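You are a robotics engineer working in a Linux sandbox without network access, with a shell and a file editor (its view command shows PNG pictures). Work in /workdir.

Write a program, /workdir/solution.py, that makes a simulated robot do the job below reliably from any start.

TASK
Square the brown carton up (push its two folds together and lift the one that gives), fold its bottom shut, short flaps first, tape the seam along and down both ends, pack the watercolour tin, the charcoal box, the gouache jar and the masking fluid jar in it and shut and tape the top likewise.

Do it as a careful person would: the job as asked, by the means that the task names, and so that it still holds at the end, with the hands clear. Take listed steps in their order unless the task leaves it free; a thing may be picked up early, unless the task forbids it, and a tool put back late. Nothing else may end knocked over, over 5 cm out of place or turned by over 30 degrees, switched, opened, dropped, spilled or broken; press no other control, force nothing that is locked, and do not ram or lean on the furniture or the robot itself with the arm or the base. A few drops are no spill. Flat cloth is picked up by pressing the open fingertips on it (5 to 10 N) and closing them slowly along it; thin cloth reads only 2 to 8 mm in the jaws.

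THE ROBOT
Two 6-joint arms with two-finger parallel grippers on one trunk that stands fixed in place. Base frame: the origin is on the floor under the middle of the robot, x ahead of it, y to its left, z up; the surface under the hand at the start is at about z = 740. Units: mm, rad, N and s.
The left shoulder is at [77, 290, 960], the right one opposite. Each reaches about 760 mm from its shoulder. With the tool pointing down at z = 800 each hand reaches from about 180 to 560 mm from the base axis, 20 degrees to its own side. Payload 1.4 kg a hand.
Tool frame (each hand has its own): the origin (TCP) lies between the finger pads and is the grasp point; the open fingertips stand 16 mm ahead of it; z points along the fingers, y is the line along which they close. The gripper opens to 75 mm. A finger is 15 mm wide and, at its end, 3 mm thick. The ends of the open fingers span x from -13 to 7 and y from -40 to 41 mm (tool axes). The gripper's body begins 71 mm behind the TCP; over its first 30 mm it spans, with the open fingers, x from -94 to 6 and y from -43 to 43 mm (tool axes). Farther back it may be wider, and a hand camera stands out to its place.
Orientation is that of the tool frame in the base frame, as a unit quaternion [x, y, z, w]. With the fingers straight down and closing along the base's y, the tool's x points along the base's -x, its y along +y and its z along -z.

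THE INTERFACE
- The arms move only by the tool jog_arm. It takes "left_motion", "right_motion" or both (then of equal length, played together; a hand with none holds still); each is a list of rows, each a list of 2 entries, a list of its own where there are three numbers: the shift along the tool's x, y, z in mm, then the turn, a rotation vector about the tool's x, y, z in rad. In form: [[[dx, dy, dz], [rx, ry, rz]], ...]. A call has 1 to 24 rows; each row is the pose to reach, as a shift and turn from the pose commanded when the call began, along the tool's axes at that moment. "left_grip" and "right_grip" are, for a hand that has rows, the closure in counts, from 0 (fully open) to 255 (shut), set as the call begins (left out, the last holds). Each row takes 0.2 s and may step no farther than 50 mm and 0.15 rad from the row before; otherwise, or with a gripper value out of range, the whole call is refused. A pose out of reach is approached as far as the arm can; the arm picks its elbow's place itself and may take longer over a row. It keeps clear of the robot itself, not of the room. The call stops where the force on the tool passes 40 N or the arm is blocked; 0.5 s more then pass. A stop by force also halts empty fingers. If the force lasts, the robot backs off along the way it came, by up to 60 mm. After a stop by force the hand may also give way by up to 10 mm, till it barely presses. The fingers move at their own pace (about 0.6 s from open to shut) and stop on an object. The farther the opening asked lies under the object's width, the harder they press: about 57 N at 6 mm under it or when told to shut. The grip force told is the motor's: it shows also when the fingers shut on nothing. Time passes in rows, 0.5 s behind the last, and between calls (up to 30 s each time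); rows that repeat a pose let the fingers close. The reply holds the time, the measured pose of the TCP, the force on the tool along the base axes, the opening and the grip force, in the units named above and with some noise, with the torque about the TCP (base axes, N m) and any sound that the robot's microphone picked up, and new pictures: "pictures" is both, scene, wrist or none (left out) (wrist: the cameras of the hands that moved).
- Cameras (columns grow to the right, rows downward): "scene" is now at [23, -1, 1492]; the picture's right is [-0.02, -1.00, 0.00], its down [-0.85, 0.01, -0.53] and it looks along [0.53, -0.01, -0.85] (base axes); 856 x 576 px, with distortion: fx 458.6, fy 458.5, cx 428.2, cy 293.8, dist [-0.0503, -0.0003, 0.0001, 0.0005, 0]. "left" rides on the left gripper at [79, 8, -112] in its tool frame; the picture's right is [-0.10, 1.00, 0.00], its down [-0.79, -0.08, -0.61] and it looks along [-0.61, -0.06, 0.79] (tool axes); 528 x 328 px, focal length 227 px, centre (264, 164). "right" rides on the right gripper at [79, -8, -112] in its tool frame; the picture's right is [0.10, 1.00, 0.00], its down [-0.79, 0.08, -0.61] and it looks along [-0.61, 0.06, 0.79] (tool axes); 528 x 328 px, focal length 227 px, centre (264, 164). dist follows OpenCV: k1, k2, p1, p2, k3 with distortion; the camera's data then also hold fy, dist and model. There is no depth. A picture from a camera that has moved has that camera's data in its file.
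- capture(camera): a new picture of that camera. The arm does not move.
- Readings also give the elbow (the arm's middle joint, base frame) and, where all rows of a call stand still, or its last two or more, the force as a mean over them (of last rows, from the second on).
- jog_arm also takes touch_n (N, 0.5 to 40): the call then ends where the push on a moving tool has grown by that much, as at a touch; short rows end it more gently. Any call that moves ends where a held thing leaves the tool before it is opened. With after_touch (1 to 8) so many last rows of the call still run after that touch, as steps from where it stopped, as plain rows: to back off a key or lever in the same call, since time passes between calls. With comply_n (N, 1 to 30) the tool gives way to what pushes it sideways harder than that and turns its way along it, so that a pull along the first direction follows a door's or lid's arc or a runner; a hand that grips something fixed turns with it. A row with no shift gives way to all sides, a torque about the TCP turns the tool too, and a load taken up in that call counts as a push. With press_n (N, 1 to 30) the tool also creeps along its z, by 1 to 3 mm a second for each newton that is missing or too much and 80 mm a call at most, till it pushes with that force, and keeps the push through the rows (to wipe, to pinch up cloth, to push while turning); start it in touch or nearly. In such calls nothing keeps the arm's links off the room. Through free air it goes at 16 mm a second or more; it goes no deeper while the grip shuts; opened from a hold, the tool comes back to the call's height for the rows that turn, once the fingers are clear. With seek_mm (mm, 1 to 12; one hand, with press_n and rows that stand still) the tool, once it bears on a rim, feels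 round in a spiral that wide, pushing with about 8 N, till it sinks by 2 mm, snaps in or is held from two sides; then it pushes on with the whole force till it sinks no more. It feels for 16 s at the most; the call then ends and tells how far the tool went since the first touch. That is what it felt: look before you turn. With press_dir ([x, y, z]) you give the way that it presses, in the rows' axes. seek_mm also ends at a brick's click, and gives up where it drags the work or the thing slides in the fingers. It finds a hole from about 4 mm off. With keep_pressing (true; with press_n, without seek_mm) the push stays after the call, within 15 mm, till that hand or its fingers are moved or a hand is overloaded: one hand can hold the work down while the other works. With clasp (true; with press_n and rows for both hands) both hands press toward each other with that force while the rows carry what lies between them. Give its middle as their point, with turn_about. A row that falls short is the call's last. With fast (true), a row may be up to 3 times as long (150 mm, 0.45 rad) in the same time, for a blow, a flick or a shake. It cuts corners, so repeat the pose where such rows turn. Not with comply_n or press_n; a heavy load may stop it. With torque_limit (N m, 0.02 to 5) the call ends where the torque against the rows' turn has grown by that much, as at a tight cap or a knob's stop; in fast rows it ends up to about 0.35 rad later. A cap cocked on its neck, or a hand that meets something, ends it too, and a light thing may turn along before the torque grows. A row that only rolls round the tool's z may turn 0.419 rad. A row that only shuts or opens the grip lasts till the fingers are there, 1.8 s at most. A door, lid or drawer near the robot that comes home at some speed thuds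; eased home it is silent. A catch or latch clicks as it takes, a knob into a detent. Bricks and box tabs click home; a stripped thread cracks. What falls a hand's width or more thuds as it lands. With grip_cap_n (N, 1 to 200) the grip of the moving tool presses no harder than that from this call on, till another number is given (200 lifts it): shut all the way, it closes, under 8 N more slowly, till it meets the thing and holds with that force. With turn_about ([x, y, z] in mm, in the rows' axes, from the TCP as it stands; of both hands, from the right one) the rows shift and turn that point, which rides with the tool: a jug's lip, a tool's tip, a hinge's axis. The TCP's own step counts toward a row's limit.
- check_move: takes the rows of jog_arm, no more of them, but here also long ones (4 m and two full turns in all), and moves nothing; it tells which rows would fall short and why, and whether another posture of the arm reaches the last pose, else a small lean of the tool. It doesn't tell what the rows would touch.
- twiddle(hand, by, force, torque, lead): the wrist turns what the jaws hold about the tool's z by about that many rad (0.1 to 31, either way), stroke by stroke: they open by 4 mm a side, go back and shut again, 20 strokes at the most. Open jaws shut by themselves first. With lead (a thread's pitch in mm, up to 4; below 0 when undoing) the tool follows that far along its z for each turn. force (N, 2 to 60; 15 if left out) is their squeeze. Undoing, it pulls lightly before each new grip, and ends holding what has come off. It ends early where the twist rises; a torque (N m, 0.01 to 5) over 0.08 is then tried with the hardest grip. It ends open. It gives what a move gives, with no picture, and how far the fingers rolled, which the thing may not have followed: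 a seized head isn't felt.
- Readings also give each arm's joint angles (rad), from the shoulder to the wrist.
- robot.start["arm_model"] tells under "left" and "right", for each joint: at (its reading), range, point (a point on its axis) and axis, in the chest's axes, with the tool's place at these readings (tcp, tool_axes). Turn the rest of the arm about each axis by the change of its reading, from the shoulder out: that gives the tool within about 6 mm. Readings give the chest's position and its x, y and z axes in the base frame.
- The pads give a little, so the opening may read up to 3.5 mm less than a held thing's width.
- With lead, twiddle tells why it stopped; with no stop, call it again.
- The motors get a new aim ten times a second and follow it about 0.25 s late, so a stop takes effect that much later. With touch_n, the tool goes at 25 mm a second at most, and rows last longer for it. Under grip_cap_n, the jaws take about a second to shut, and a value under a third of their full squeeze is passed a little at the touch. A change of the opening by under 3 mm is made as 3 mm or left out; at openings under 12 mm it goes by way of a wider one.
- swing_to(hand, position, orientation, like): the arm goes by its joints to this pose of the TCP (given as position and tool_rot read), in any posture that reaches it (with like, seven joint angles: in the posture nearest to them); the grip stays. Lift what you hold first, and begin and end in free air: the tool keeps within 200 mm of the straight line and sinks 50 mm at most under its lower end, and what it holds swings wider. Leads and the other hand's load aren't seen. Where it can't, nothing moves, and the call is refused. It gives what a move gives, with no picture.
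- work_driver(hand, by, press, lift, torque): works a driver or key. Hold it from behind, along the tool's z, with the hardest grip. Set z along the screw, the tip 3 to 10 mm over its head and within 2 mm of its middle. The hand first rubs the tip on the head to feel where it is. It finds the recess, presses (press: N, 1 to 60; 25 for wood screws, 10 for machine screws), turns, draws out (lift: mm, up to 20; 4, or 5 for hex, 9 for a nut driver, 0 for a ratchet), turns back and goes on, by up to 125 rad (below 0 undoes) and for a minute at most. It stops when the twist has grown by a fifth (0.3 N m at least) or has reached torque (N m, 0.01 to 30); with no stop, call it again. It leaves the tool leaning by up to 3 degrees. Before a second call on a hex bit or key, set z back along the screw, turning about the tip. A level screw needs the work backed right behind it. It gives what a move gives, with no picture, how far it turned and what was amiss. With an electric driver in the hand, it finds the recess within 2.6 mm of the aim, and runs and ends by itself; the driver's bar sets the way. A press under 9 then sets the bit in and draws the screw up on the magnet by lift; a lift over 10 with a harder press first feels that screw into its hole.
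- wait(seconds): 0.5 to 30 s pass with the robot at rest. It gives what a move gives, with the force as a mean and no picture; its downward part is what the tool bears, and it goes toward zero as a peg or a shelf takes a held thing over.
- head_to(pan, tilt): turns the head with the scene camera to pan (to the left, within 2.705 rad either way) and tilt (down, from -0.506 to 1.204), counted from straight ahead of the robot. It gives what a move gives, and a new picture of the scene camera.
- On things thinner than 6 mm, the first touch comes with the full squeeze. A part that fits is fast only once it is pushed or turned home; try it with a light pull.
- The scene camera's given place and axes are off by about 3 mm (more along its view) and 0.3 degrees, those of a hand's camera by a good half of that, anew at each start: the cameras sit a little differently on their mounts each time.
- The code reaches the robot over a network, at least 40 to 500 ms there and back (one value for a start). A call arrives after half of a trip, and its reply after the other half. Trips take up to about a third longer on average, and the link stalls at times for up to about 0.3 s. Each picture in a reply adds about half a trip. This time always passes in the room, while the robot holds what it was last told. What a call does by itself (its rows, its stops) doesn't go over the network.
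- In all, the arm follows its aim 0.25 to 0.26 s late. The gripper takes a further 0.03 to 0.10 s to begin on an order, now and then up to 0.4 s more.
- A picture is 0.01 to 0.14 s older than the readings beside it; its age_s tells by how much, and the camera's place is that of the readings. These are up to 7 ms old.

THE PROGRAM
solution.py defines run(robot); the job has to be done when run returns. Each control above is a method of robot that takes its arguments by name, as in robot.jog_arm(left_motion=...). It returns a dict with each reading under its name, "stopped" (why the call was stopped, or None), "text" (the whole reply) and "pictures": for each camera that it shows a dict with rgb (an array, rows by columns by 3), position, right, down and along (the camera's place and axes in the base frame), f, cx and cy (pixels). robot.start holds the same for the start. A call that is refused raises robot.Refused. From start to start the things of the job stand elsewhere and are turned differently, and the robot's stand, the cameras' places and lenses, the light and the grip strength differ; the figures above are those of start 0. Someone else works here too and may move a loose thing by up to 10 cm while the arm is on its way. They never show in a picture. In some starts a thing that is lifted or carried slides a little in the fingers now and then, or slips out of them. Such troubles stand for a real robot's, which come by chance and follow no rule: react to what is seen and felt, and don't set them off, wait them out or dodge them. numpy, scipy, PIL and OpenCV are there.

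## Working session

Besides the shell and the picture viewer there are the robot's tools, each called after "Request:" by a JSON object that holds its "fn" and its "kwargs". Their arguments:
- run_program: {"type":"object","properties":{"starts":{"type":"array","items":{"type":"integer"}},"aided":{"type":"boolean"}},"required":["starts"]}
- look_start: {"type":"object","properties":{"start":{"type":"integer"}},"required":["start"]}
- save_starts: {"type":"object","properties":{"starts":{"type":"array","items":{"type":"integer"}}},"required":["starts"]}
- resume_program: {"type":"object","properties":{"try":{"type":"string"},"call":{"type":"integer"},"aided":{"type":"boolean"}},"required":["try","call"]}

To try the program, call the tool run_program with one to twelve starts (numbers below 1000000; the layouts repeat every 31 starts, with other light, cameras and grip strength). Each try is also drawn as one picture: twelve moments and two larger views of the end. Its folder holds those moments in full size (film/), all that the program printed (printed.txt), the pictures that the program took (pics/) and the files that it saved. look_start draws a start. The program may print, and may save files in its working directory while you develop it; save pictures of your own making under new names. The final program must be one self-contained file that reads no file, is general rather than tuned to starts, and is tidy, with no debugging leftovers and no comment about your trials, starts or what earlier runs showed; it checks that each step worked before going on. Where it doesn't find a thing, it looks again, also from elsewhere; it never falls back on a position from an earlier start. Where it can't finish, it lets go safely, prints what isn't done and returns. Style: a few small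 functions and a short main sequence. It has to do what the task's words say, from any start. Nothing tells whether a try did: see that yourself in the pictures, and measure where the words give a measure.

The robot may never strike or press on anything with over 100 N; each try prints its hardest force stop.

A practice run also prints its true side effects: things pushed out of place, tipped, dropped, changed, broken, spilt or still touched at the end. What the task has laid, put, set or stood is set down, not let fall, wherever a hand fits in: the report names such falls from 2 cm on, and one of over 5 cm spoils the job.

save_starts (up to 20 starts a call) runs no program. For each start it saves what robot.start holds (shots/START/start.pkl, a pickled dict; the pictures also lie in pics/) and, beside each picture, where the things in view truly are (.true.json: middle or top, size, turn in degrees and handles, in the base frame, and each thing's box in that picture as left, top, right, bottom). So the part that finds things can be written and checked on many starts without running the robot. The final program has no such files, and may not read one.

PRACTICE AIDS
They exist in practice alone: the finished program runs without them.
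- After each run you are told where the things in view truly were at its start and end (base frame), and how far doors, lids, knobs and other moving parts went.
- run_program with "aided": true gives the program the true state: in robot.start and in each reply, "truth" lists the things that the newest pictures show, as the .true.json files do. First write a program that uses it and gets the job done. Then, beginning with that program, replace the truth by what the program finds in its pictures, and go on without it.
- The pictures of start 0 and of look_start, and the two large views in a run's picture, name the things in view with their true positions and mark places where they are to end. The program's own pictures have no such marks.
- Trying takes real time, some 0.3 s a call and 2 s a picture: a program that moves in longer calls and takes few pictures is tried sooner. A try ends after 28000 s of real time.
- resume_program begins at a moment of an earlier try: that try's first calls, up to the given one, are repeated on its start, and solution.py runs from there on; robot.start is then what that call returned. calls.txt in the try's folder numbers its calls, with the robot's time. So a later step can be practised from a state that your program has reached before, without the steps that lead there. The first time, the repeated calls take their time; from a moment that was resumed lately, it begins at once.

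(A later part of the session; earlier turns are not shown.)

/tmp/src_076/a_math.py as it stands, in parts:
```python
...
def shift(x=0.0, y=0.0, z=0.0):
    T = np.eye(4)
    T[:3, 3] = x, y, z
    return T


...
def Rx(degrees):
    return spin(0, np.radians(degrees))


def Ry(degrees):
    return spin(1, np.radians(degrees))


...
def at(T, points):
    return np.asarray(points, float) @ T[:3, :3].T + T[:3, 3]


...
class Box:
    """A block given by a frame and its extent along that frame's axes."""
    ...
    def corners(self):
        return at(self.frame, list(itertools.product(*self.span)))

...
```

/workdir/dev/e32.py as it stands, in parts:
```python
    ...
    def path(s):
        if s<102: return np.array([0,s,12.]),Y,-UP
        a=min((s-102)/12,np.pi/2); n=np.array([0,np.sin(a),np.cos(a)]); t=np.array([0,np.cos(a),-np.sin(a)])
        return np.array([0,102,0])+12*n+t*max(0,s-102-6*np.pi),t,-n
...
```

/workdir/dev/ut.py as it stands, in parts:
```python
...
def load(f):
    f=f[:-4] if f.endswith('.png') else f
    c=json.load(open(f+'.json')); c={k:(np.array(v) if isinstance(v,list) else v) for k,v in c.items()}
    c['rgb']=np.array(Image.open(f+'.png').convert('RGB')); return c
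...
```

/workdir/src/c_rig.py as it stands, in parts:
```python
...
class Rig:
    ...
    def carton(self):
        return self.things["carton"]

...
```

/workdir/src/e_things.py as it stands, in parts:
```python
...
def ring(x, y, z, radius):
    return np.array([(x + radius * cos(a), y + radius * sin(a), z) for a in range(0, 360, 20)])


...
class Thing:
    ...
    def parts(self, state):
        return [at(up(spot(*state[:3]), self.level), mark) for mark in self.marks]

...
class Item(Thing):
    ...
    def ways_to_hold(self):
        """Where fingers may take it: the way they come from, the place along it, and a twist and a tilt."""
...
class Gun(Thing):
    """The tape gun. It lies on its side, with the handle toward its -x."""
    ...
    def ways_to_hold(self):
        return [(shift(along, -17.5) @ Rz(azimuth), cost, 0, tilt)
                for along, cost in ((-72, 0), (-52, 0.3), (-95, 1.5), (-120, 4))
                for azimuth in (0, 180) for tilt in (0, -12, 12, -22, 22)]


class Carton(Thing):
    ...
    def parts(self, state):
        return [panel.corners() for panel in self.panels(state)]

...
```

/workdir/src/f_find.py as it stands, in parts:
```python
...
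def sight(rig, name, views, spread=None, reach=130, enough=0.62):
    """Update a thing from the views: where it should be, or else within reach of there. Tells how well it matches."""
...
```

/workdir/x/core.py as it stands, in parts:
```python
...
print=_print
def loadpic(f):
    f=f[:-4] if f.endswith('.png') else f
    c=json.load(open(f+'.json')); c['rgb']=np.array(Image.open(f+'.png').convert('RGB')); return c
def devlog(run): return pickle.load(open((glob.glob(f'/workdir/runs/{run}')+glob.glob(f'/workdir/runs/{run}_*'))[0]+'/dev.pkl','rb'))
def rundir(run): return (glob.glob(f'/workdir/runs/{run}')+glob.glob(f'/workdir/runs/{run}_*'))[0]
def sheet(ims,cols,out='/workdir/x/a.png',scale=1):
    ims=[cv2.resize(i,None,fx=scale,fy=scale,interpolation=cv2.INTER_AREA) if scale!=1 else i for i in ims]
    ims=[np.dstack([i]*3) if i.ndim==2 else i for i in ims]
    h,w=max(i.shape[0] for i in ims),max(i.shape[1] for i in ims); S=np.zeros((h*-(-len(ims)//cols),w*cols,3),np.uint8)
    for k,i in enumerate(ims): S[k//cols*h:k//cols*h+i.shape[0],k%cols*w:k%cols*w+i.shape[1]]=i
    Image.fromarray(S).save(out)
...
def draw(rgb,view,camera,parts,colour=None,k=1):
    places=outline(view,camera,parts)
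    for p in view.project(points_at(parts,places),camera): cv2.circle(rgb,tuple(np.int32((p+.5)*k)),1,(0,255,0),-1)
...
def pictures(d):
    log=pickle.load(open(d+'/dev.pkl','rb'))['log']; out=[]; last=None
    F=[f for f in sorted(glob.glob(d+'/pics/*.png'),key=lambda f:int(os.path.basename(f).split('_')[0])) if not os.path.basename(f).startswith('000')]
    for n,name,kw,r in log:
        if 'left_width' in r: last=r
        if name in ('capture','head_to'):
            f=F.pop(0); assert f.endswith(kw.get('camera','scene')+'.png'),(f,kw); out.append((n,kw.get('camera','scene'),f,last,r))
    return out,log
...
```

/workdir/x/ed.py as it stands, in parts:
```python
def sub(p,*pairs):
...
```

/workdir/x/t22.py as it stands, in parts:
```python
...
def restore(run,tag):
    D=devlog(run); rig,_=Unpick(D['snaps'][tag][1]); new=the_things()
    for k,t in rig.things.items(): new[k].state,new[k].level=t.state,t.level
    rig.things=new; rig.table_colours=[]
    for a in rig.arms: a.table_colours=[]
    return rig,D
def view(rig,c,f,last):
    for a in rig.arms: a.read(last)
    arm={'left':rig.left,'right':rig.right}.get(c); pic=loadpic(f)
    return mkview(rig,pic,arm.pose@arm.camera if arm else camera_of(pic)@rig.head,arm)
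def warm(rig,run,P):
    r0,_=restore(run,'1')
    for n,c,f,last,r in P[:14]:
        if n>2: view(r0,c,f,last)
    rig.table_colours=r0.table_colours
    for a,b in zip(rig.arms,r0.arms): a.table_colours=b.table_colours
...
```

```bash
cd /workdir/x; cat core.py | head -60; ls ../runs/087_start345/pics | tail -8; ls ../runs/087_start348/pics | tail -8;  ls ../runs/087_start18/pics | tail -4; cat drop.py
```

```text
# offline import of the program's parts
import glob,sys,pickle,json
for _f in sorted(glob.glob('/workdir/src/[a-z]_*.py')): exec(compile(open(_f).read(),_f,'exec'))
from PIL import Image,ImageDraw
print=_print
def loadpic(f):
    f=f[:-4] if f.endswith('.png') else f
    c=json.load(open(f+'.json')); c['rgb']=np.array(Image.open(f+'.png').convert('RGB')); return c
def devlog(run): return pickle.load(open((glob.glob(f'/workdir/runs/{run}')+glob.glob(f'/workdir/runs/{run}_*'))[0]+'/dev.pkl','rb'))
def rundir(run): return (glob.glob(f'/workdir/runs/{run}')+glob.glob(f'/workdir/runs/{run}_*'))[0]
def sheet(ims,cols,out='/workdir/x/a.png',scale=1):
    ims=[cv2.resize(i,None,fx=scale,fy=scale,interpolation=cv2.INTER_AREA) if scale!=1 else i for i in ims]
    ims=[np.dstack([i]*3) if i.ndim==2 else i for i in ims]
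    h,w=max(i.shape[0] for i in ims),max(i.shape[1] for i in ims); S=np.zeros((h*-(-len(ims)//cols),w*cols,3),np.uint8)
    for k,i in enumerate(ims): S[k//cols*h:k//cols*h+i.shape[0],k%cols*w:k%cols*w+i.shape[1]]=i
    Image.fromarray(S).save(out)
SURVEY=(0,1,2,3,4,5,7,8,10,12,14,19)
def truths(log):
    T={}
    for l in log:
        for t in l[3].get('truth',[]): T[t['name'].replace('brown carton ','')]=t
    return T
def true_states(T):
    o={}
    t=T['inside']; m=np.array([*t['top'][:2],0.])+45*heading(t['yaw']+90,0)+70*heading(t['yaw'],0); o['carton']=[m[0],m[1],t['yaw']+90]
    for k,n,d in (('gun','red tape gun',0),('watercolour tin',)*2+(90,),('charcoal box',)*2+(90,),('gouache jar',)*2+(0,),('masking fluid jar',)*2+(0,),('leaflet','carton leaflet',90)):
        if n in T: o[k]=[*T[n]['centre'][:2],T[n]['yaw']+d]
    return o
def draw(rgb,view,camera,parts,colour=None,k=1):
    places=outline(view,camera,parts)
    for p in view.project(points_at(parts,places),camera): cv2.circle(rgb,tuple(np.int32((p+.5)*k)),1,(0,255,0),-1)
def arms_at(reading):
    arms=Arm('left'),Arm('right')
    for a in arms: a.read(reading)
    return arms
def pictures(d):
    log=pickle.load(open(d+'/dev.pkl','rb'))['log']; out=[]; last=None
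    F=[f for f in sorted(glob.glob(d+'/pics/*.png'),key=lambda f:int(os.path.basename(f).split('_')[0])) if not os.path.basename(f).startswith('000')]
    for n,name,kw,r in log:
        if 'left_width' in r: last=r
        if name in ('capture','head_to'):
            f=F.pop(0); assert f.endswith(kw.get('camera','scene')+'.png'),(f,kw); out.append((n,kw.get('camera','scene'),f,last,r))
    return out,log
def survey_pics(s,run='063'):
    P,log=pictures(f'/workdir/runs/{run}_start{s}')
    return [(c,loadpic(f),last) for n,c,f,last,r in P],truths(log)
def fake(n):
    st=pickle.load(open(f'/workdir/shots/{n}/start.pkl','rb')); tr=pickle.load(open('/workdir/x/lay.pkl','rb'))[n]
    class Ro: start=st
    rig=Rig(Ro()); fx,ly=tr['edges']; rig.front=50*round(fx/50); rig.left_edge=50*round(ly/50)
    if n in (6,15,17,20,27): rig.front,rig.left_edge={6:(250,250),15:(200,150),17:(250,200),20:(250,150),27:(350,350)}[n]
    tr.setdefault('gun',[rig.front+220,rig.left_edge-790,10]); tr['tape gun']=tr['gun']
    for k,t in rig.things.items(): t.state[:3]=tr[k]; rig.known.add(k)
    l=tr.get('leaflet',[rig.front+480,tr['carton'][1],0]); sheet_=spot(*l)@shift(-96)
    rig.fixed+=[Box(sheet_@Ry(29.5),(-4,200),(-215,215),(-10,310)),Box(np.eye(4),(rig.front+85,1200),(-1500,rig.left_edge-960),(0,930))]
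    rig.fixed[1].span[0,1]=180
    for a in rig.arms: a.q=ASIDE.copy(); a.anchor(); a.rest()
    rig.back=at(sheet_,patch([0],(-210,210),0))[:,0].min()
    rig.work=spot(max(410,rig.front+70),np.clip(rig.gun.state[1]+420,-125,-40))
    return rig
396_right.json
396_right.png
399_right.json
399_right.png
402_scene.json
402_scene.png
403_scene.json
403_scene.png
384_right.json
384_right.png
386_right.json
386_right.png
389_scene.json
389_scene.png
390_scene.json
390_scene.png
310_scene.json
310_scene.png
311_scene.json
311_scene.png
def gun_truth(rig, tag):
    rig.look()
    t = TRUTH.get('red tape gun', {})
    print('  GUN', tag, '#%d' % DEV['n'], t.get('centre'), t.get('yaw'), 'tilt', t.get('tilt'), 'model', rig.gun.state)


def experiment(rig):
    first = int(STATE[2]) if STATE else 0
    if first < 5:
        job(rig, 4)
    rnd = np.random.default_rng(int(abs(rig.gun.state[:2].sum()) * 10))
    hand = rig.right
    if first <= 5:
        flaps_at(rig, LONG, 50, 90)
        swivel(rig, 53)
    for k in range(max(first, 100) - 100, 3):
        snap(rig, str(100 + k))
        print('STEP', 100 + k, 'take')
        attempt(rig, take_gun)
        top = rig.carton.top
        way = [hand.goal] + gun_way(rig)
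        upright = top @ shift(0, -150, -30) @ Rx(10) @ pointing(-X, x=-UP) @ shift(*-Gun.ROLLER) @ hand.grasp
        s = (rnd.uniform(1, 2.2), rnd.uniform(2.2, 3.3), rnd.uniform(3.3, 4))[k]
        s = s * (len(way) - 1) / 3 if s < 3 else len(way) - 4 + s
        for T in way[1:int(s) + 1]:
            rig.travel({hand: T}, hold=0)
        nxt = (way + [upright])[int(s) + 1]
        q = plan(hand, hand.solve(nxt), rig.boxes(), rig.left)
        rig.follow({hand: q[:max(2, int(len(q) * (s % 1)))]})
        print('  drop at %.2f' % s, (hand.pose @ inv(hand.grasp))[:3, 3], 'z axis', (hand.pose @ inv(hand.grasp))[:3, 2])
        rig.grip({hand: 75})
        let_go(rig)
        gun_truth(rig, 'landed')
    snap(rig, '103')
    attempt(rig, return_gun)
    gun_truth(rig, 'end')
    print('DONE')
```

```bash
cd /workdir/x; rm -f a.png; python - <<'E'
from core import *
R='/workdir/runs/'
ims=[loadpic(R+f)['rgb'] for f in ('087_start345/pics/402_scene','087_start348/pics/389_scene','087_start18/pics/310_scene')]
ims=[cv2.resize(i[90:390,400:856],None,fx=1.16,fy=1.09) for i in ims]
ims+=[loadpic(R+f)['rgb'] for f in ('087_start345/pics/399_right','087_start348/pics/386_right','087_start348/pics/384_right')]
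sheet(ims,3)
E
```

```text
(no output)
```

View /workdir/x/a.png

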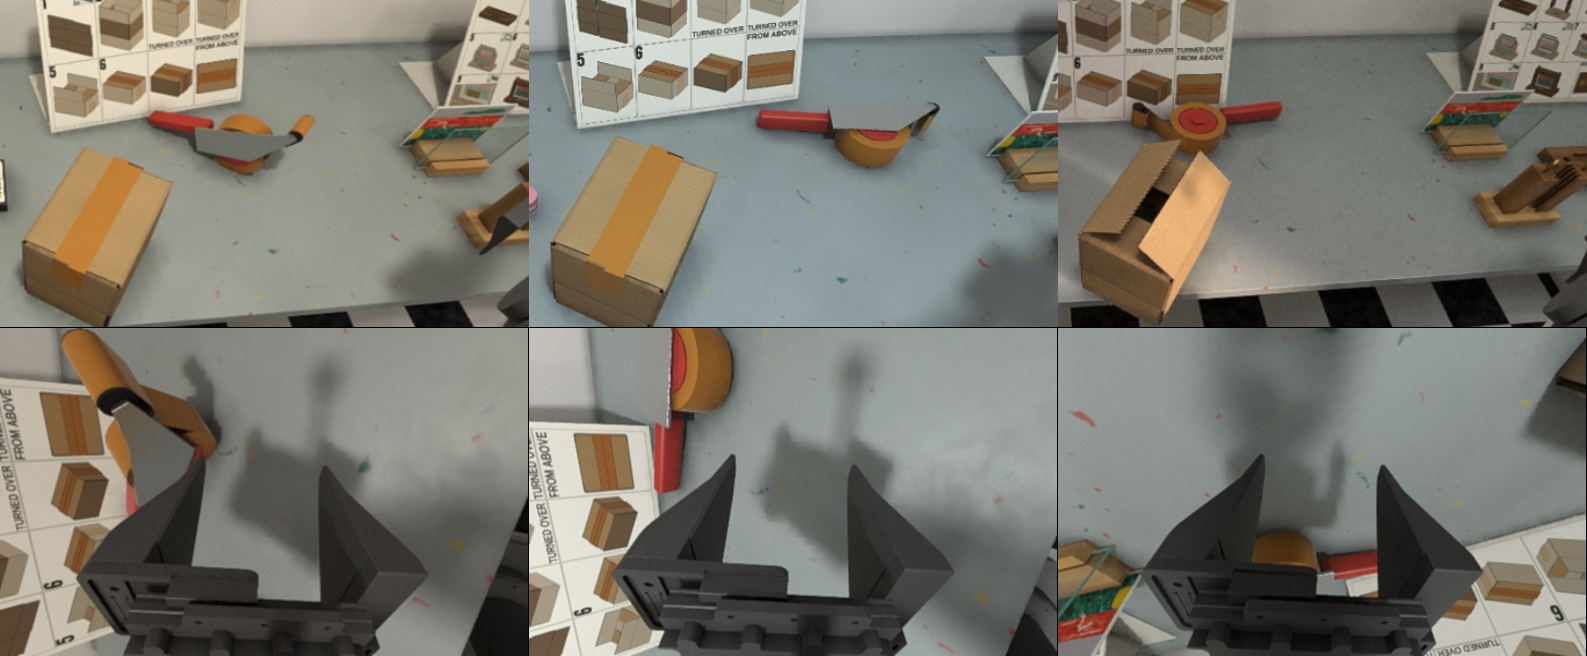

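```bash
cd /workdir/x; rm -f a.png; python - <<'E'
from core import *
P,log=pictures(rundir('087_start16'))
ims=[]
for n,c,f,last,r in P:
    T=[t for t in r.get('truth',[]) if 'gun' in t['name']]
    if c=='right' and T and last['right_width']>60:
        d=np.linalg.norm(np.array(T[0]['centre'])-last['right_position'])
        if d<200: print(n,d,T[0].get('box')); ims.append(loadpic(f)['rgb'])
sheet(ims[:6],3)
E
```

```text
222 101.44569976100512 None
226 79.04789687271887 None
237 95.6259379038972 None
241 76.7151223684092 None
245 55.73302432131238 None
312 79.53181753235617 None
680 76.22158486937933 None
684 55.274406374017246 None
751 77.8470937158222 None
769 96.55604590081349 None
773 77.2906850791219 None
784 101.13481101974732 None
```

View /workdir/x/a.png

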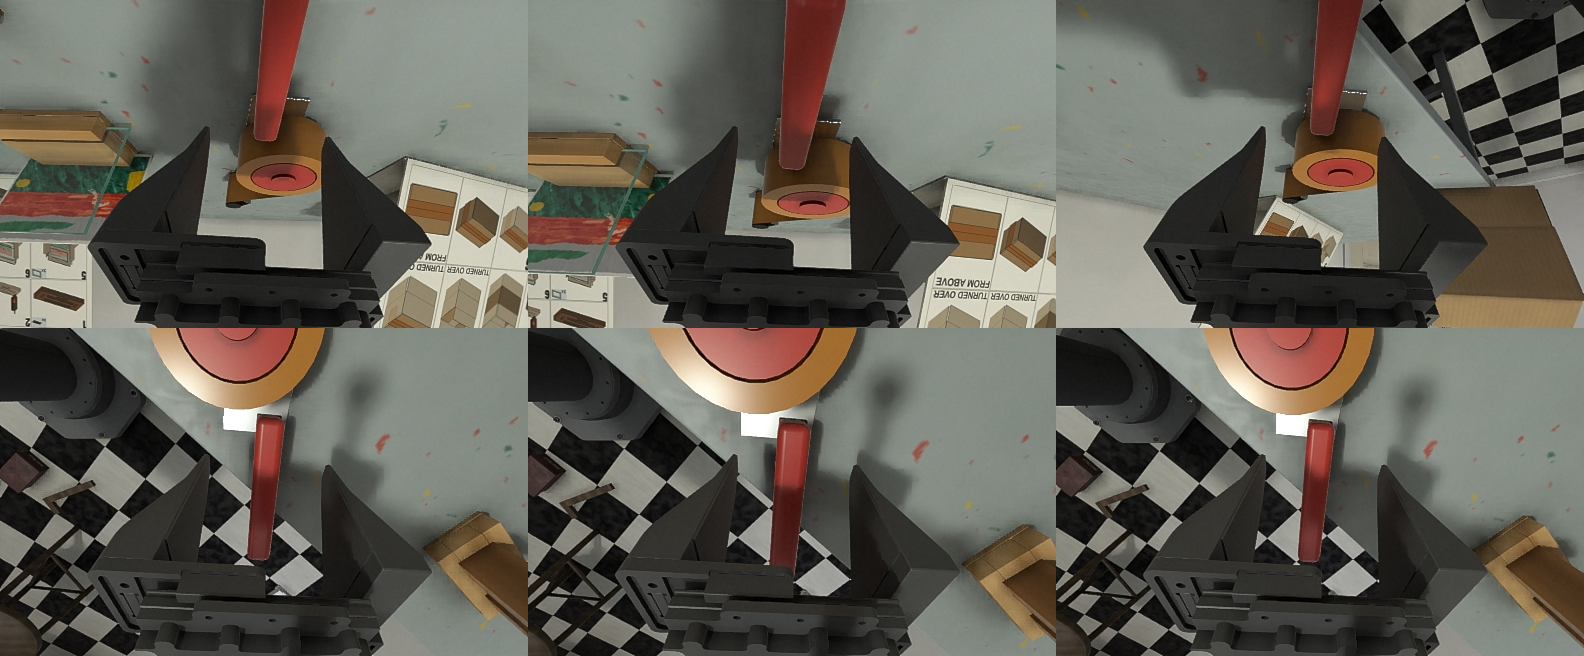

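```bash
cd /workdir/x; grep -h "  tape " ../runs/087_*/log.txt; sed -n '/STEP 18/,$p' ../runs/087_start524/log.txt | grep -E "roll|Trouble|tape" | cut -c1-90 | head -50; sed -n '/STEP 11/,$p' ../runs/087_start513/log.txt | cut -c1-400 | head -40
```

```text
  tape 0.60 0.60 0.61 0.60 0.60 0.59 0.60 0.60 0.61 0.62 0.78 0.70 0.34 0.41
  tape 0.60 0.59 0.59 0.59 0.59 0.59 0.58 0.60 0.60 0.61 0.65 0.64 0.34 0.30
  tape 0.67 0.62 0.63 0.63 0.61 0.58 0.59 0.59 0.60 0.64 0.52 0.50 0.32 0.36
  tape 0.70 0.62 0.62 0.62 0.61 0.58 0.58 0.60 0.61 0.62 0.71 0.68 0.28 0.21
  tape 0.60 0.59 0.59 0.58 0.60 0.59 0.59 0.59 0.59 0.61 0.52 0.50 0.37 0.38
  tape 0.61 0.60 0.60 0.59 0.60 0.59 0.60 0.59 0.61 0.64 0.61 0.54 0.32 0.38
  tape 0.60 0.59 0.59 0.59 0.59 0.61 0.59 0.61 0.62 0.64 0.54 0.51 0.36 0.24
  tape 0.58 0.58 0.57 0.58 0.57 0.56 0.57 0.57 0.58 0.59 0.42 0.39 0.32 0.40
  tape 0.61 0.56 0.56 0.56 0.56 0.55 0.57 0.57 0.56 0.58 0.70 0.66 0.32 0.29
  tape 0.59 0.59 0.59 0.59 0.58 0.58 0.59 0.59 0.60 0.61 0.43 0.36 0.33 0.41
  tape 0.64 0.57 0.57 0.58 0.59 0.58 0.57 0.58 0.58 0.60 0.65 0.61 0.32 0.26
  tape 0.60 0.60 0.60 0.59 0.59 0.61 0.59 0.59 0.60 0.61 0.40 0.39 0.34 0.26
  tape 0.59 0.59 0.60 0.59 0.61 0.00 0.00 0.46 0.62 0.09 0.02 0.00 0.42 0.29
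  tape 0.59 0.59 0.58 0.58 0.59 0.58 0.59 0.58 0.58 0.60 0.50 0.44 0.34 0.38
  tape 0.58 0.58 0.58 0.58 0.58 0.58 0.58 0.59 0.59 0.60 0.60 0.55 0.36 0.28
  tape 0.60 0.61 0.59 0.60 0.59 0.59 0.59 0.61 0.61 0.61 0.82 0.68 0.33 0.40
  tape 0.61 0.59 0.59 0.60 0.60 0.60 0.58 0.61 0.61 0.61 0.69 0.60 0.36 0.28
STEP 18 tape_seam
   last look #664 tape gun 0.00 0 0.00
  roll #688 -114,-48,10 -> 1,-121,-48 
  roll #689 -114,-48,10 -> 2,-117,-47 rip
  roll #690 -114,-16,10 -> 1,-116,-20 rip
  roll #691 -114,-12,10 -> 1,-117,-16 
  roll #692 -114,-8,10 -> 1,-117,-14 rip
  roll #693 -114,-4,10 -> 1,-117,-8 
  roll #696 -98,12,5 -> -1,-98,15 rip
  roll #697 -98,12,5 -> -1,-98,14 
  roll #698 -15,12,-10 -> 2,-15,15 rip, rip, rip
  roll #704 50,12,-30 -> 3,49,15 
  roll #705 77,12,-50 -> -1,76,13 snap, rip
  roll #706 93,12,-56 -> -3,89,12 
  roll #711 111,-11,-56 -> 4,118,-11 
  roll #712 111,-11,-56 -> 2,114,-11 
  roll #713 111,-48,-56 -> 1,115,-49 
  roll #714 111,-9,-56 -> 1,114,-11 
  roll #715 130,-9,-56 -> -1,132,-11 
   put look #732 tape gun 0.82 7 0.01
  tape 0.59 0.59 0.60 0.59 0.61 0.00 0.00 0.46 0.62 0.09 0.02 0.00 0.42 0.29
Trouble: the tape has a gap.
   last look #760 tape gun 0.00 1 0.00
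  roll #784 -114,-48,10 -> 0,-122,-49 
  roll #785 -114,-48,10 -> 0,-119,-48 rip
  roll #786 -114,-16,10 -> 0,-118,-19 snap, rip
  roll #787 -114,-12,10 -> 0,-118,-18 
  roll #788 -114,-8,10 -> -1,-117,-13 rip
  roll #789 -114,-4,10 -> 0,-118,-10 
  roll #792 -100,12,5 -> 2,-101,16 
  roll #793 -100,12,5 -> 1,-101,15 
  roll #794 -15,12,-10 -> 3,-15,16 rip, rip, rip
  roll #800 50,12,-30 -> 2,50,15 rip, rip, rip
  roll #801 75,12,-50 -> 0,73,13 rip
  roll #802 91,12,-56 -> -3,85,12 rip
  roll #807 109,-11,-56 -> 4,116,-11 
  roll #808 109,-11,-56 -> 2,114,-11 rip
  roll #809 109,-48,-56 -> 1,113,-53 rip, snap, rip
  roll #810 109,-9,-56 -> 4,113,-11 snap, rip
  roll #811 128,-9,-56 -> -2,128,-11 
Trouble: a move ended early: stopped in row 8 (right hand): the held thing left the tool; 
   last look #854 tape gun 0.00 0 0.00
   put look #865 tape gun 0.87 5 0.01
   last look #872 tape gun 0.00 1 0.01
Trouble: a move ended early: stopped in row 19 (right hand): the held thing left the tool;
   last look #903 tape gun 0.00 1 0.01
   put look #914 tape gun 0.81 4 0.02
   last look #922 tape gun 0.00 2 0.01
  roll #945 -114,-48,10 -> 0,-122,-49 
  roll #946 -114,-48,10 -> 0,-118,-49 rip
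STEP 11 pack watercolour tin
Trouble: a move ended early: left hand out of reach, approached as far as the arm can.
Trouble: a move ended early: left hand out of reach, approached as far as the arm can.
Trouble: a move ended early: left hand out of reach, approached as far as the arm can.
Trouble: a move ended early: left hand out of reach, approached as far as the arm can.
ERR Trouble('a move ended early: left hand out of reach, approached as far as the arm can') ['experiment:2210', 'job:2205', 'attempt:2010', 'pack:1951', 'approach:907', 'choose:1938', 'move_thing:1180', 'pick:1114', 'move:434', 'send:421']
```

```bash
cd /workdir/x; sed -n 1114p ../runs/087_start513/solution.py; grep SNAP ../runs/087_start513/log.txt | tail -1; python - <<'E'
from core import *
D=devlog('087_start513'); L=D['log']; A=dict(D['arms'])
np.set_printoptions(precision=2,suppress=True)
for n,k,kw,r in L[-75:]:
    keys=[x for x in r if 'reach' in x or 'short' in x]
    if keys:
        a=[x for x in A[n] if x[0]=='left'][0]
        print(n,[(x,r[x]) for x in keys], r['left_position'],np.delete(r['left_joint angles'],2),'want',a[1],'bias',a[3],'off',a[7],a[6][:3,3],a[6][:3,2])
E
```

```text
    rig.move({arm: hover(before @ shut, 32)}, settle=1)
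SNAP 11 458 t=741
464 [('left hand out of reach, approached as far as the arm can', "row 2 (row 2: the arm would meet the robot's body; short by 13.0 mm and 0.0 rad)")] [272.1, 73.2, 804.0] [ 0.94  0.28  2.27  0.55  1.56 -1.96] want [ 0.95  0.31  2.29  0.48  1.57 -1.96] bias [-0. -0.  0. -0. -0. -0.] off [-0.01  0.01  0.01  0.05 -0.   -0.03] [274.12  83.77 795.2 ] [ 0. -0. -1.]
477 [('left hand out of reach, approached as far as the arm can', "row 2 (row 2: the arm would meet the robot's body; short by 11.0 mm and 0.0 rad)")] [271.9, 74.2, 803.9] [ 0.95  0.28  2.27  0.54  1.57 -1.95] want [ 0.95  0.31  2.29  0.48  1.57 -1.96] bias [0. 0. 0. 0. 0. 0.] off [-0.01  0.01  0.01  0.05 -0.   -0.03] [273.89  83.82 795.2 ] [ 0. -0. -1.]
490 [('left hand out of reach, approached as far as the arm can', "row 2 (row 2: the arm would meet the robot's body; short by 12.0 mm and 0.0 rad)")] [271.7, 74.4, 803.3] [ 0.95  0.28  2.27  0.54  1.56 -1.96] want [ 0.95  0.3   2.29  0.48  1.57 -1.95] bias [0. 0. 0. 0. 0. 0.] off [-0.01  0.01  0.01  0.05 -0.   -0.03] [273.88  84.05 795.2 ] [ 0. -0. -1.]
503 [('left hand out of reach, approached as far as the arm can', "row 2 (row 2: the arm would meet the robot's body; short by 9.0 mm and 0.0 rad)")] [272.4, 76.2, 799.3] [ 0.94  0.29  2.28  0.53  1.57 -1.96] want [ 0.95  0.3   2.29  0.48  1.57 -1.95] bias [0. 0. 0. 0. 0. 0.] off [-0.01  0.01  0.01  0.05 -0.   -0.03] [273.74  84.55 795.2 ] [-0.  0. -1.]
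```

```bash
cd /workdir/x; cat ed.py; sed -n '/STEP 5/,$p' ../runs/087_start18/log.txt | grep -E "judge|Trouble" | head -12; cat > t49.py <<'E'
# list scene pictures with the gun resting in an odd stance, hands empty
from core import *
out=[]
for d in sorted(glob.glob('/workdir/runs/07[7-9]_*')+glob.glob('/workdir/runs/08*')):
    try: P,log=pictures(d)
    except Exception as e: continue
    seen={}
    for n,c,f,last,r in P:
        for t in r.get('truth',[]):
            if 'gun' in t['name'] and c=='scene' and t.get('tilt',0)>20 and last['right_width']>30+0*t['centre'][2] and 750<t['centre'][2]<800 or 'gun' in t['name'] and c=='scene' and t.get('tilt',0)>20 and last['right_width']<5 and 750<t['centre'][2]<800:
                key=tuple(np.round(np.array(t['centre'][:2])/25))
                if abs(last['right_position'][1])>500 and key not in seen: seen[key]=1; out.append((d,n,f,last,t)); print(os.path.basename(d),n,t['centre'],t['yaw'],t['tilt'])
pickle.dump(out,open('odd.pkl','wb'))
E
python t49.py
```

```text
def sub(p,*pairs):
    s=open('/workdir/src/'+p.replace('.py','')+'.py').read()
    for a,b in zip(pairs[::2],pairs[1::2]):
        if isinstance(a,tuple):
            i=s.index(a[0]); j=s.index(a[1],i+1) if a[1] else len(s); s=s[:i]+b+s[j:]
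        else:
            assert s.count(a)==1,(p,a,s.count(a)); s=s.replace(a,b)
    open('/workdir/src/'+p.replace('.py','')+'.py','w').write(s)
   judge 0.99 411,-126,-1,87,92,92,50,50,1
   judge 0.95 411,-126,-1,87,92,92,50,90,1
   judge 0.97 411,-126,-1,87,92,92,90,50,1
   judge 0.93 411,-127,-1,87,92,92,90,90,1
Trouble: a move ended early: stopped in row 20 (right hand): the held thing left the tool; the commanded pose is now the measured one.
   judge 0.79 416,-133,56,86,92,92,50,50,1
   judge 0.74 416,-133,56,87,92,92,50,90,1
   judge 0.79 416,-133,56,86,92,92,90,50,1
   judge 0.73 417,-133,56,87,92,92,90,90,1
Trouble: no hand can move the tape gun.
   judge 0.79 416,-133,56,86,92,92,50,50,1
   judge 0.73 416,-133,56,87,92,92,50,90,1
086_start13 356 [543.0, -420.0, 767.0] -106.0 176
086_start214 321 [558.0, -340.0, 789.0] -95.0 90
086_start216 285 [556.0, -399.0, 789.0] -113.0 90
087_start345 309 [632.0, -463.0, 789.0] -148.0 90
087_start345 314 [654.0, -416.0, 789.0] -134.0 90
087_start348 310 [649.0, -555.0, 767.0] -103.0 176
```

```bash
cd /workdir/x; cat > t49.py <<'E'
# list scene pictures with the gun resting in an odd stance, hands empty
from core import *
out=[]
for d in sorted(glob.glob('/workdir/runs/07[7-9]_*')+glob.glob('/workdir/runs/08*')):
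    try: P,log=pictures(d)
    except Exception as e: continue
    seen={}
    for n,c,f,last,r in P:
        for t in r.get('truth',[]):
            if 'gun' in t['name'] and c=='scene' and t.get('tilt',0)>20 and 750<t['centre'][2]<800 and not 15<last['right_width']<30:
                key=tuple(np.round(np.array(t['centre'][:2])/25))
                if last['right_position'][0]<380 and key not in seen: seen[key]=1; out.append((d,n,f,last,t)); print(os.path.basename(d),n,t['centre'],t['yaw'],t['tilt'],last['right_position'])
pickle.dump(out,open('odd.pkl','wb'))
sheet([loadpic(o[2])['rgb'][70:330,380:760] for o in out],4)
E
rm -f a.png; python t49.py; cat t22.py | head -30
```

```text
086_start13 356 [543.0, -420.0, 767.0] -106.0 176 [222.2, -580.5, 1006.0]
086_start214 321 [558.0, -340.0, 789.0] -95.0 90 [219.9, -581.4, 1003.9]
086_start216 285 [556.0, -399.0, 789.0] -113.0 90 [221.0, -580.8, 1003.9]
087_start345 309 [632.0, -463.0, 789.0] -148.0 90 [221.8, -582.1, 1003.9]
# colour counts inside the carton from right-wrist pictures at over_flap; and stance recognition on 076_start8
import core
from core import *
def restore(run,tag):
    D=devlog(run); rig,_=Unpick(D['snaps'][tag][1]); new=the_things()
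    for k,t in rig.things.items(): new[k].state,new[k].level=t.state,t.level
    rig.things=new; rig.table_colours=[]
    for a in rig.arms: a.table_colours=[]
    return rig,D
def view(rig,c,f,last):
    for a in rig.arms: a.read(last)
    arm={'left':rig.left,'right':rig.right}.get(c); pic=loadpic(f)
    return mkview(rig,pic,arm.pose@arm.camera if arm else camera_of(pic)@rig.head,arm)
def warm(rig,run,P):
    r0,_=restore(run,'1')
    for n,c,f,last,r in P[:14]:
        if n>2: view(r0,c,f,last)
    rig.table_colours=r0.table_colours
    for a,b in zip(rig.arms,r0.arms): a.table_colours=b.table_colours
if __name__=='__main__':
  for run in ('076_start3','076_start19','076_start22'):
    rig,D=restore(run,'12'); P,log=pictures(rundir(run)); warm(rig,run,P)
    for k in range(11,15):
        a,b=D['snaps'][str(k)][0],D['snaps'][str(k+1)][0]
        n,c,f,last,r=[p for p in P if a<p[0]<=b and p[1]=='right'][-1]
        v=view(rig,c,f,last); px=v.project(at(rig.carton.frame,patch(range(-62,63,2),range(-92,93,2),30)))
        print(run,k,{h:int(((v.sample(v.colours[h],px)>0.7)&v.visible(px)).sum()) for h in ('blue','black','yellow','pink')},v.visible(px).mean().round(2))
  run='076_start8'; rig,D=restore(run,'11'); P,log=pictures(rundir(run)); warm(rig,run,P); core.spy=lambda r,t,v:print(t,v)
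  V={n:view(rig,c,f,last) for n,c,f,last,r in P if n in (415,416,424,427,418)}; print(list(V))
  it=rig.things[ITEMS[0]]; it.state[:2]=509,18
```

View /workdir/x/a.png

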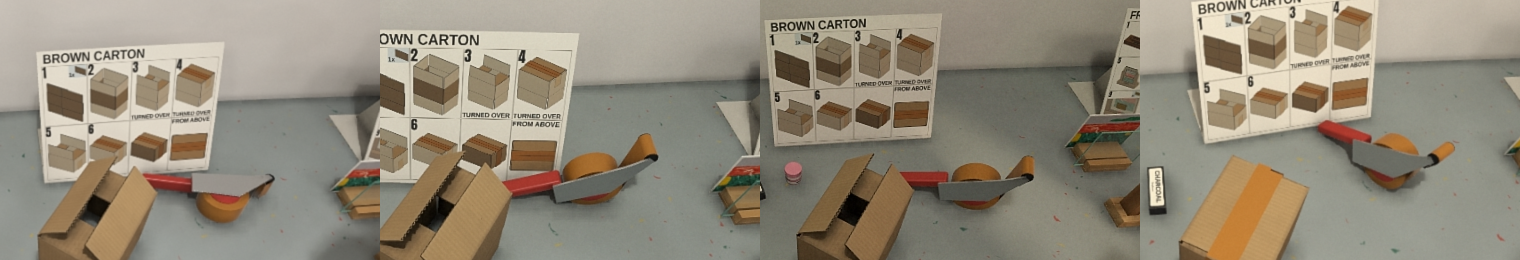

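```bash
cd /workdir/x; cat > e15.py <<'E'
from ed import sub
sub('d_view', '''                        "warm": warm,
''', '''                        "warm": warm,
                        "hot": np.clip((warm - 0.35) / 0.7, 0, 1),
''')
sub('e_things', ('class Gun(Thing):', '    def ways_to_hold(self):\n        return [(shift(along, -17.5)'), '''class Gun(Thing):
    """The tape gun, with the handle toward its -x."""

    ROLLER = np.array([141.5, -50.5, 29])

    def __init__(self):
        super().__init__("tape gun", None, [], [], 360, 8)
        self.width, self.height, self.weight, self.middle, self.cap = 22.5, 39, 3.2, (20, 0, 29), 200
        self.bulk = [(36 + x, 9 + y, 29, 36) for x in (-20, 20) for y in (-20, 20)]
        self.bulk += [(125, -42, 29, 34), (-60, -17, 27, 20), (-135, -17, 27, 20)]
        self.lie(0)

    def lie(self, stance):
        """It lies on its side, or else (-1) stands on its roll and the end of its handle, with the plate toward -y."""
        handle = Box(np.eye(4), (-151, -24), (-27, -8.5), (11.5, 42.5)).corners()
        self.colour, self.marks = "red", [ring(36.3, 9.3, 52.5, 36), handle]
        self.blocks = ((-20, 92), (-46, 64), (0, 58)), ((-153, -20), (-29, -6), (0, 46)), ((60, 155), (-64, -15), (0, 58))
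        if stance < 0:
            edge = shift(z=55) @ Ry(-21) @ Rx(-90) @ shift(-36.3, -9.3, -28)
            rolls = [np.vstack([ring(x, y, z, radius) for z in (4, 52)])
                     for x, y, radius in ((36.3, 9.3, 55), (*self.ROLLER[:2], 12.5))]
            self.colour, self.marks = "hot", [at(edge, part) for part in (handle, *rolls)]
            self.blocks = ((-190, -50), (-20, 20), (0, 75)), ((-55, 100), (-30, 30), (0, 160))

''')
E
python e15.py; cat > t50.py <<'E'
import core
from t22 import *
core.spy=lambda r,t,v:None
ims=[]
for d,n0,f0,last0,t in pickle.load(open('odd.pkl','rb')):
    run=os.path.basename(d); D=devlog(run); tag=max((k for k in D['snaps'] if D['snaps'][k][0]<n0),key=lambda k:D['snaps'][k][0])
    rig,D=restore(run,tag); P,log=pictures(d); warm(rig,run,P); rig.carton.state[:3]=(*rig.work[:2,3],53)
    v=view(rig,'scene',f0,last0); g=rig.gun
    for st in (0,-1):
        g.lie(st); rig.known.discard('tape gun'); g.state[:3]=520,-330,0
        s=sight(rig,'tape gun',[v],reach=300,enough=0.01)
        print(run,st,'%.2f'%s,g.state,t['centre'],t['yaw'],t['tilt'])
        im=loadpic(f0)['rgb']; draw(im,v,v.camera,g.parts(g.state)); ims.append(im[70:330,380:760])
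    ims.append(np.uint8(v.colours['hot']*255)[70:330,380:760])
sheet(ims,3)
E
rm -f a.png; python t50.py
```

```text
086_start13 0 0.43 [ 577.8 -420.4 -104. ] [543.0, -420.0, 767.0] -106.0 176
086_start13 -1 0.45 [ 507.2 -435.3 -122.4] [543.0, -420.0, 767.0] -106.0 176
086_start214 0 0.48 [ 537.8 -172.7  100.4] [558.0, -340.0, 789.0] -95.0 90
086_start214 -1 0.63 [ 551.4 -369.8  -95.4] [558.0, -340.0, 789.0] -95.0 90
086_start216 0 0.40 [ 586.8 -236.    86.2] [556.0, -399.0, 789.0] -113.0 90
086_start216 -1 0.68 [ 542.1 -431.  -113.5] [556.0, -399.0, 789.0] -113.0 90
087_start345 0 0.39 [ 676.9 -509.4 -123.2] [632.0, -463.0, 789.0] -148.0 90
087_start345 -1 0.46 [ 463.6 -145.2  155.7] [632.0, -463.0, 789.0] -148.0 90
```

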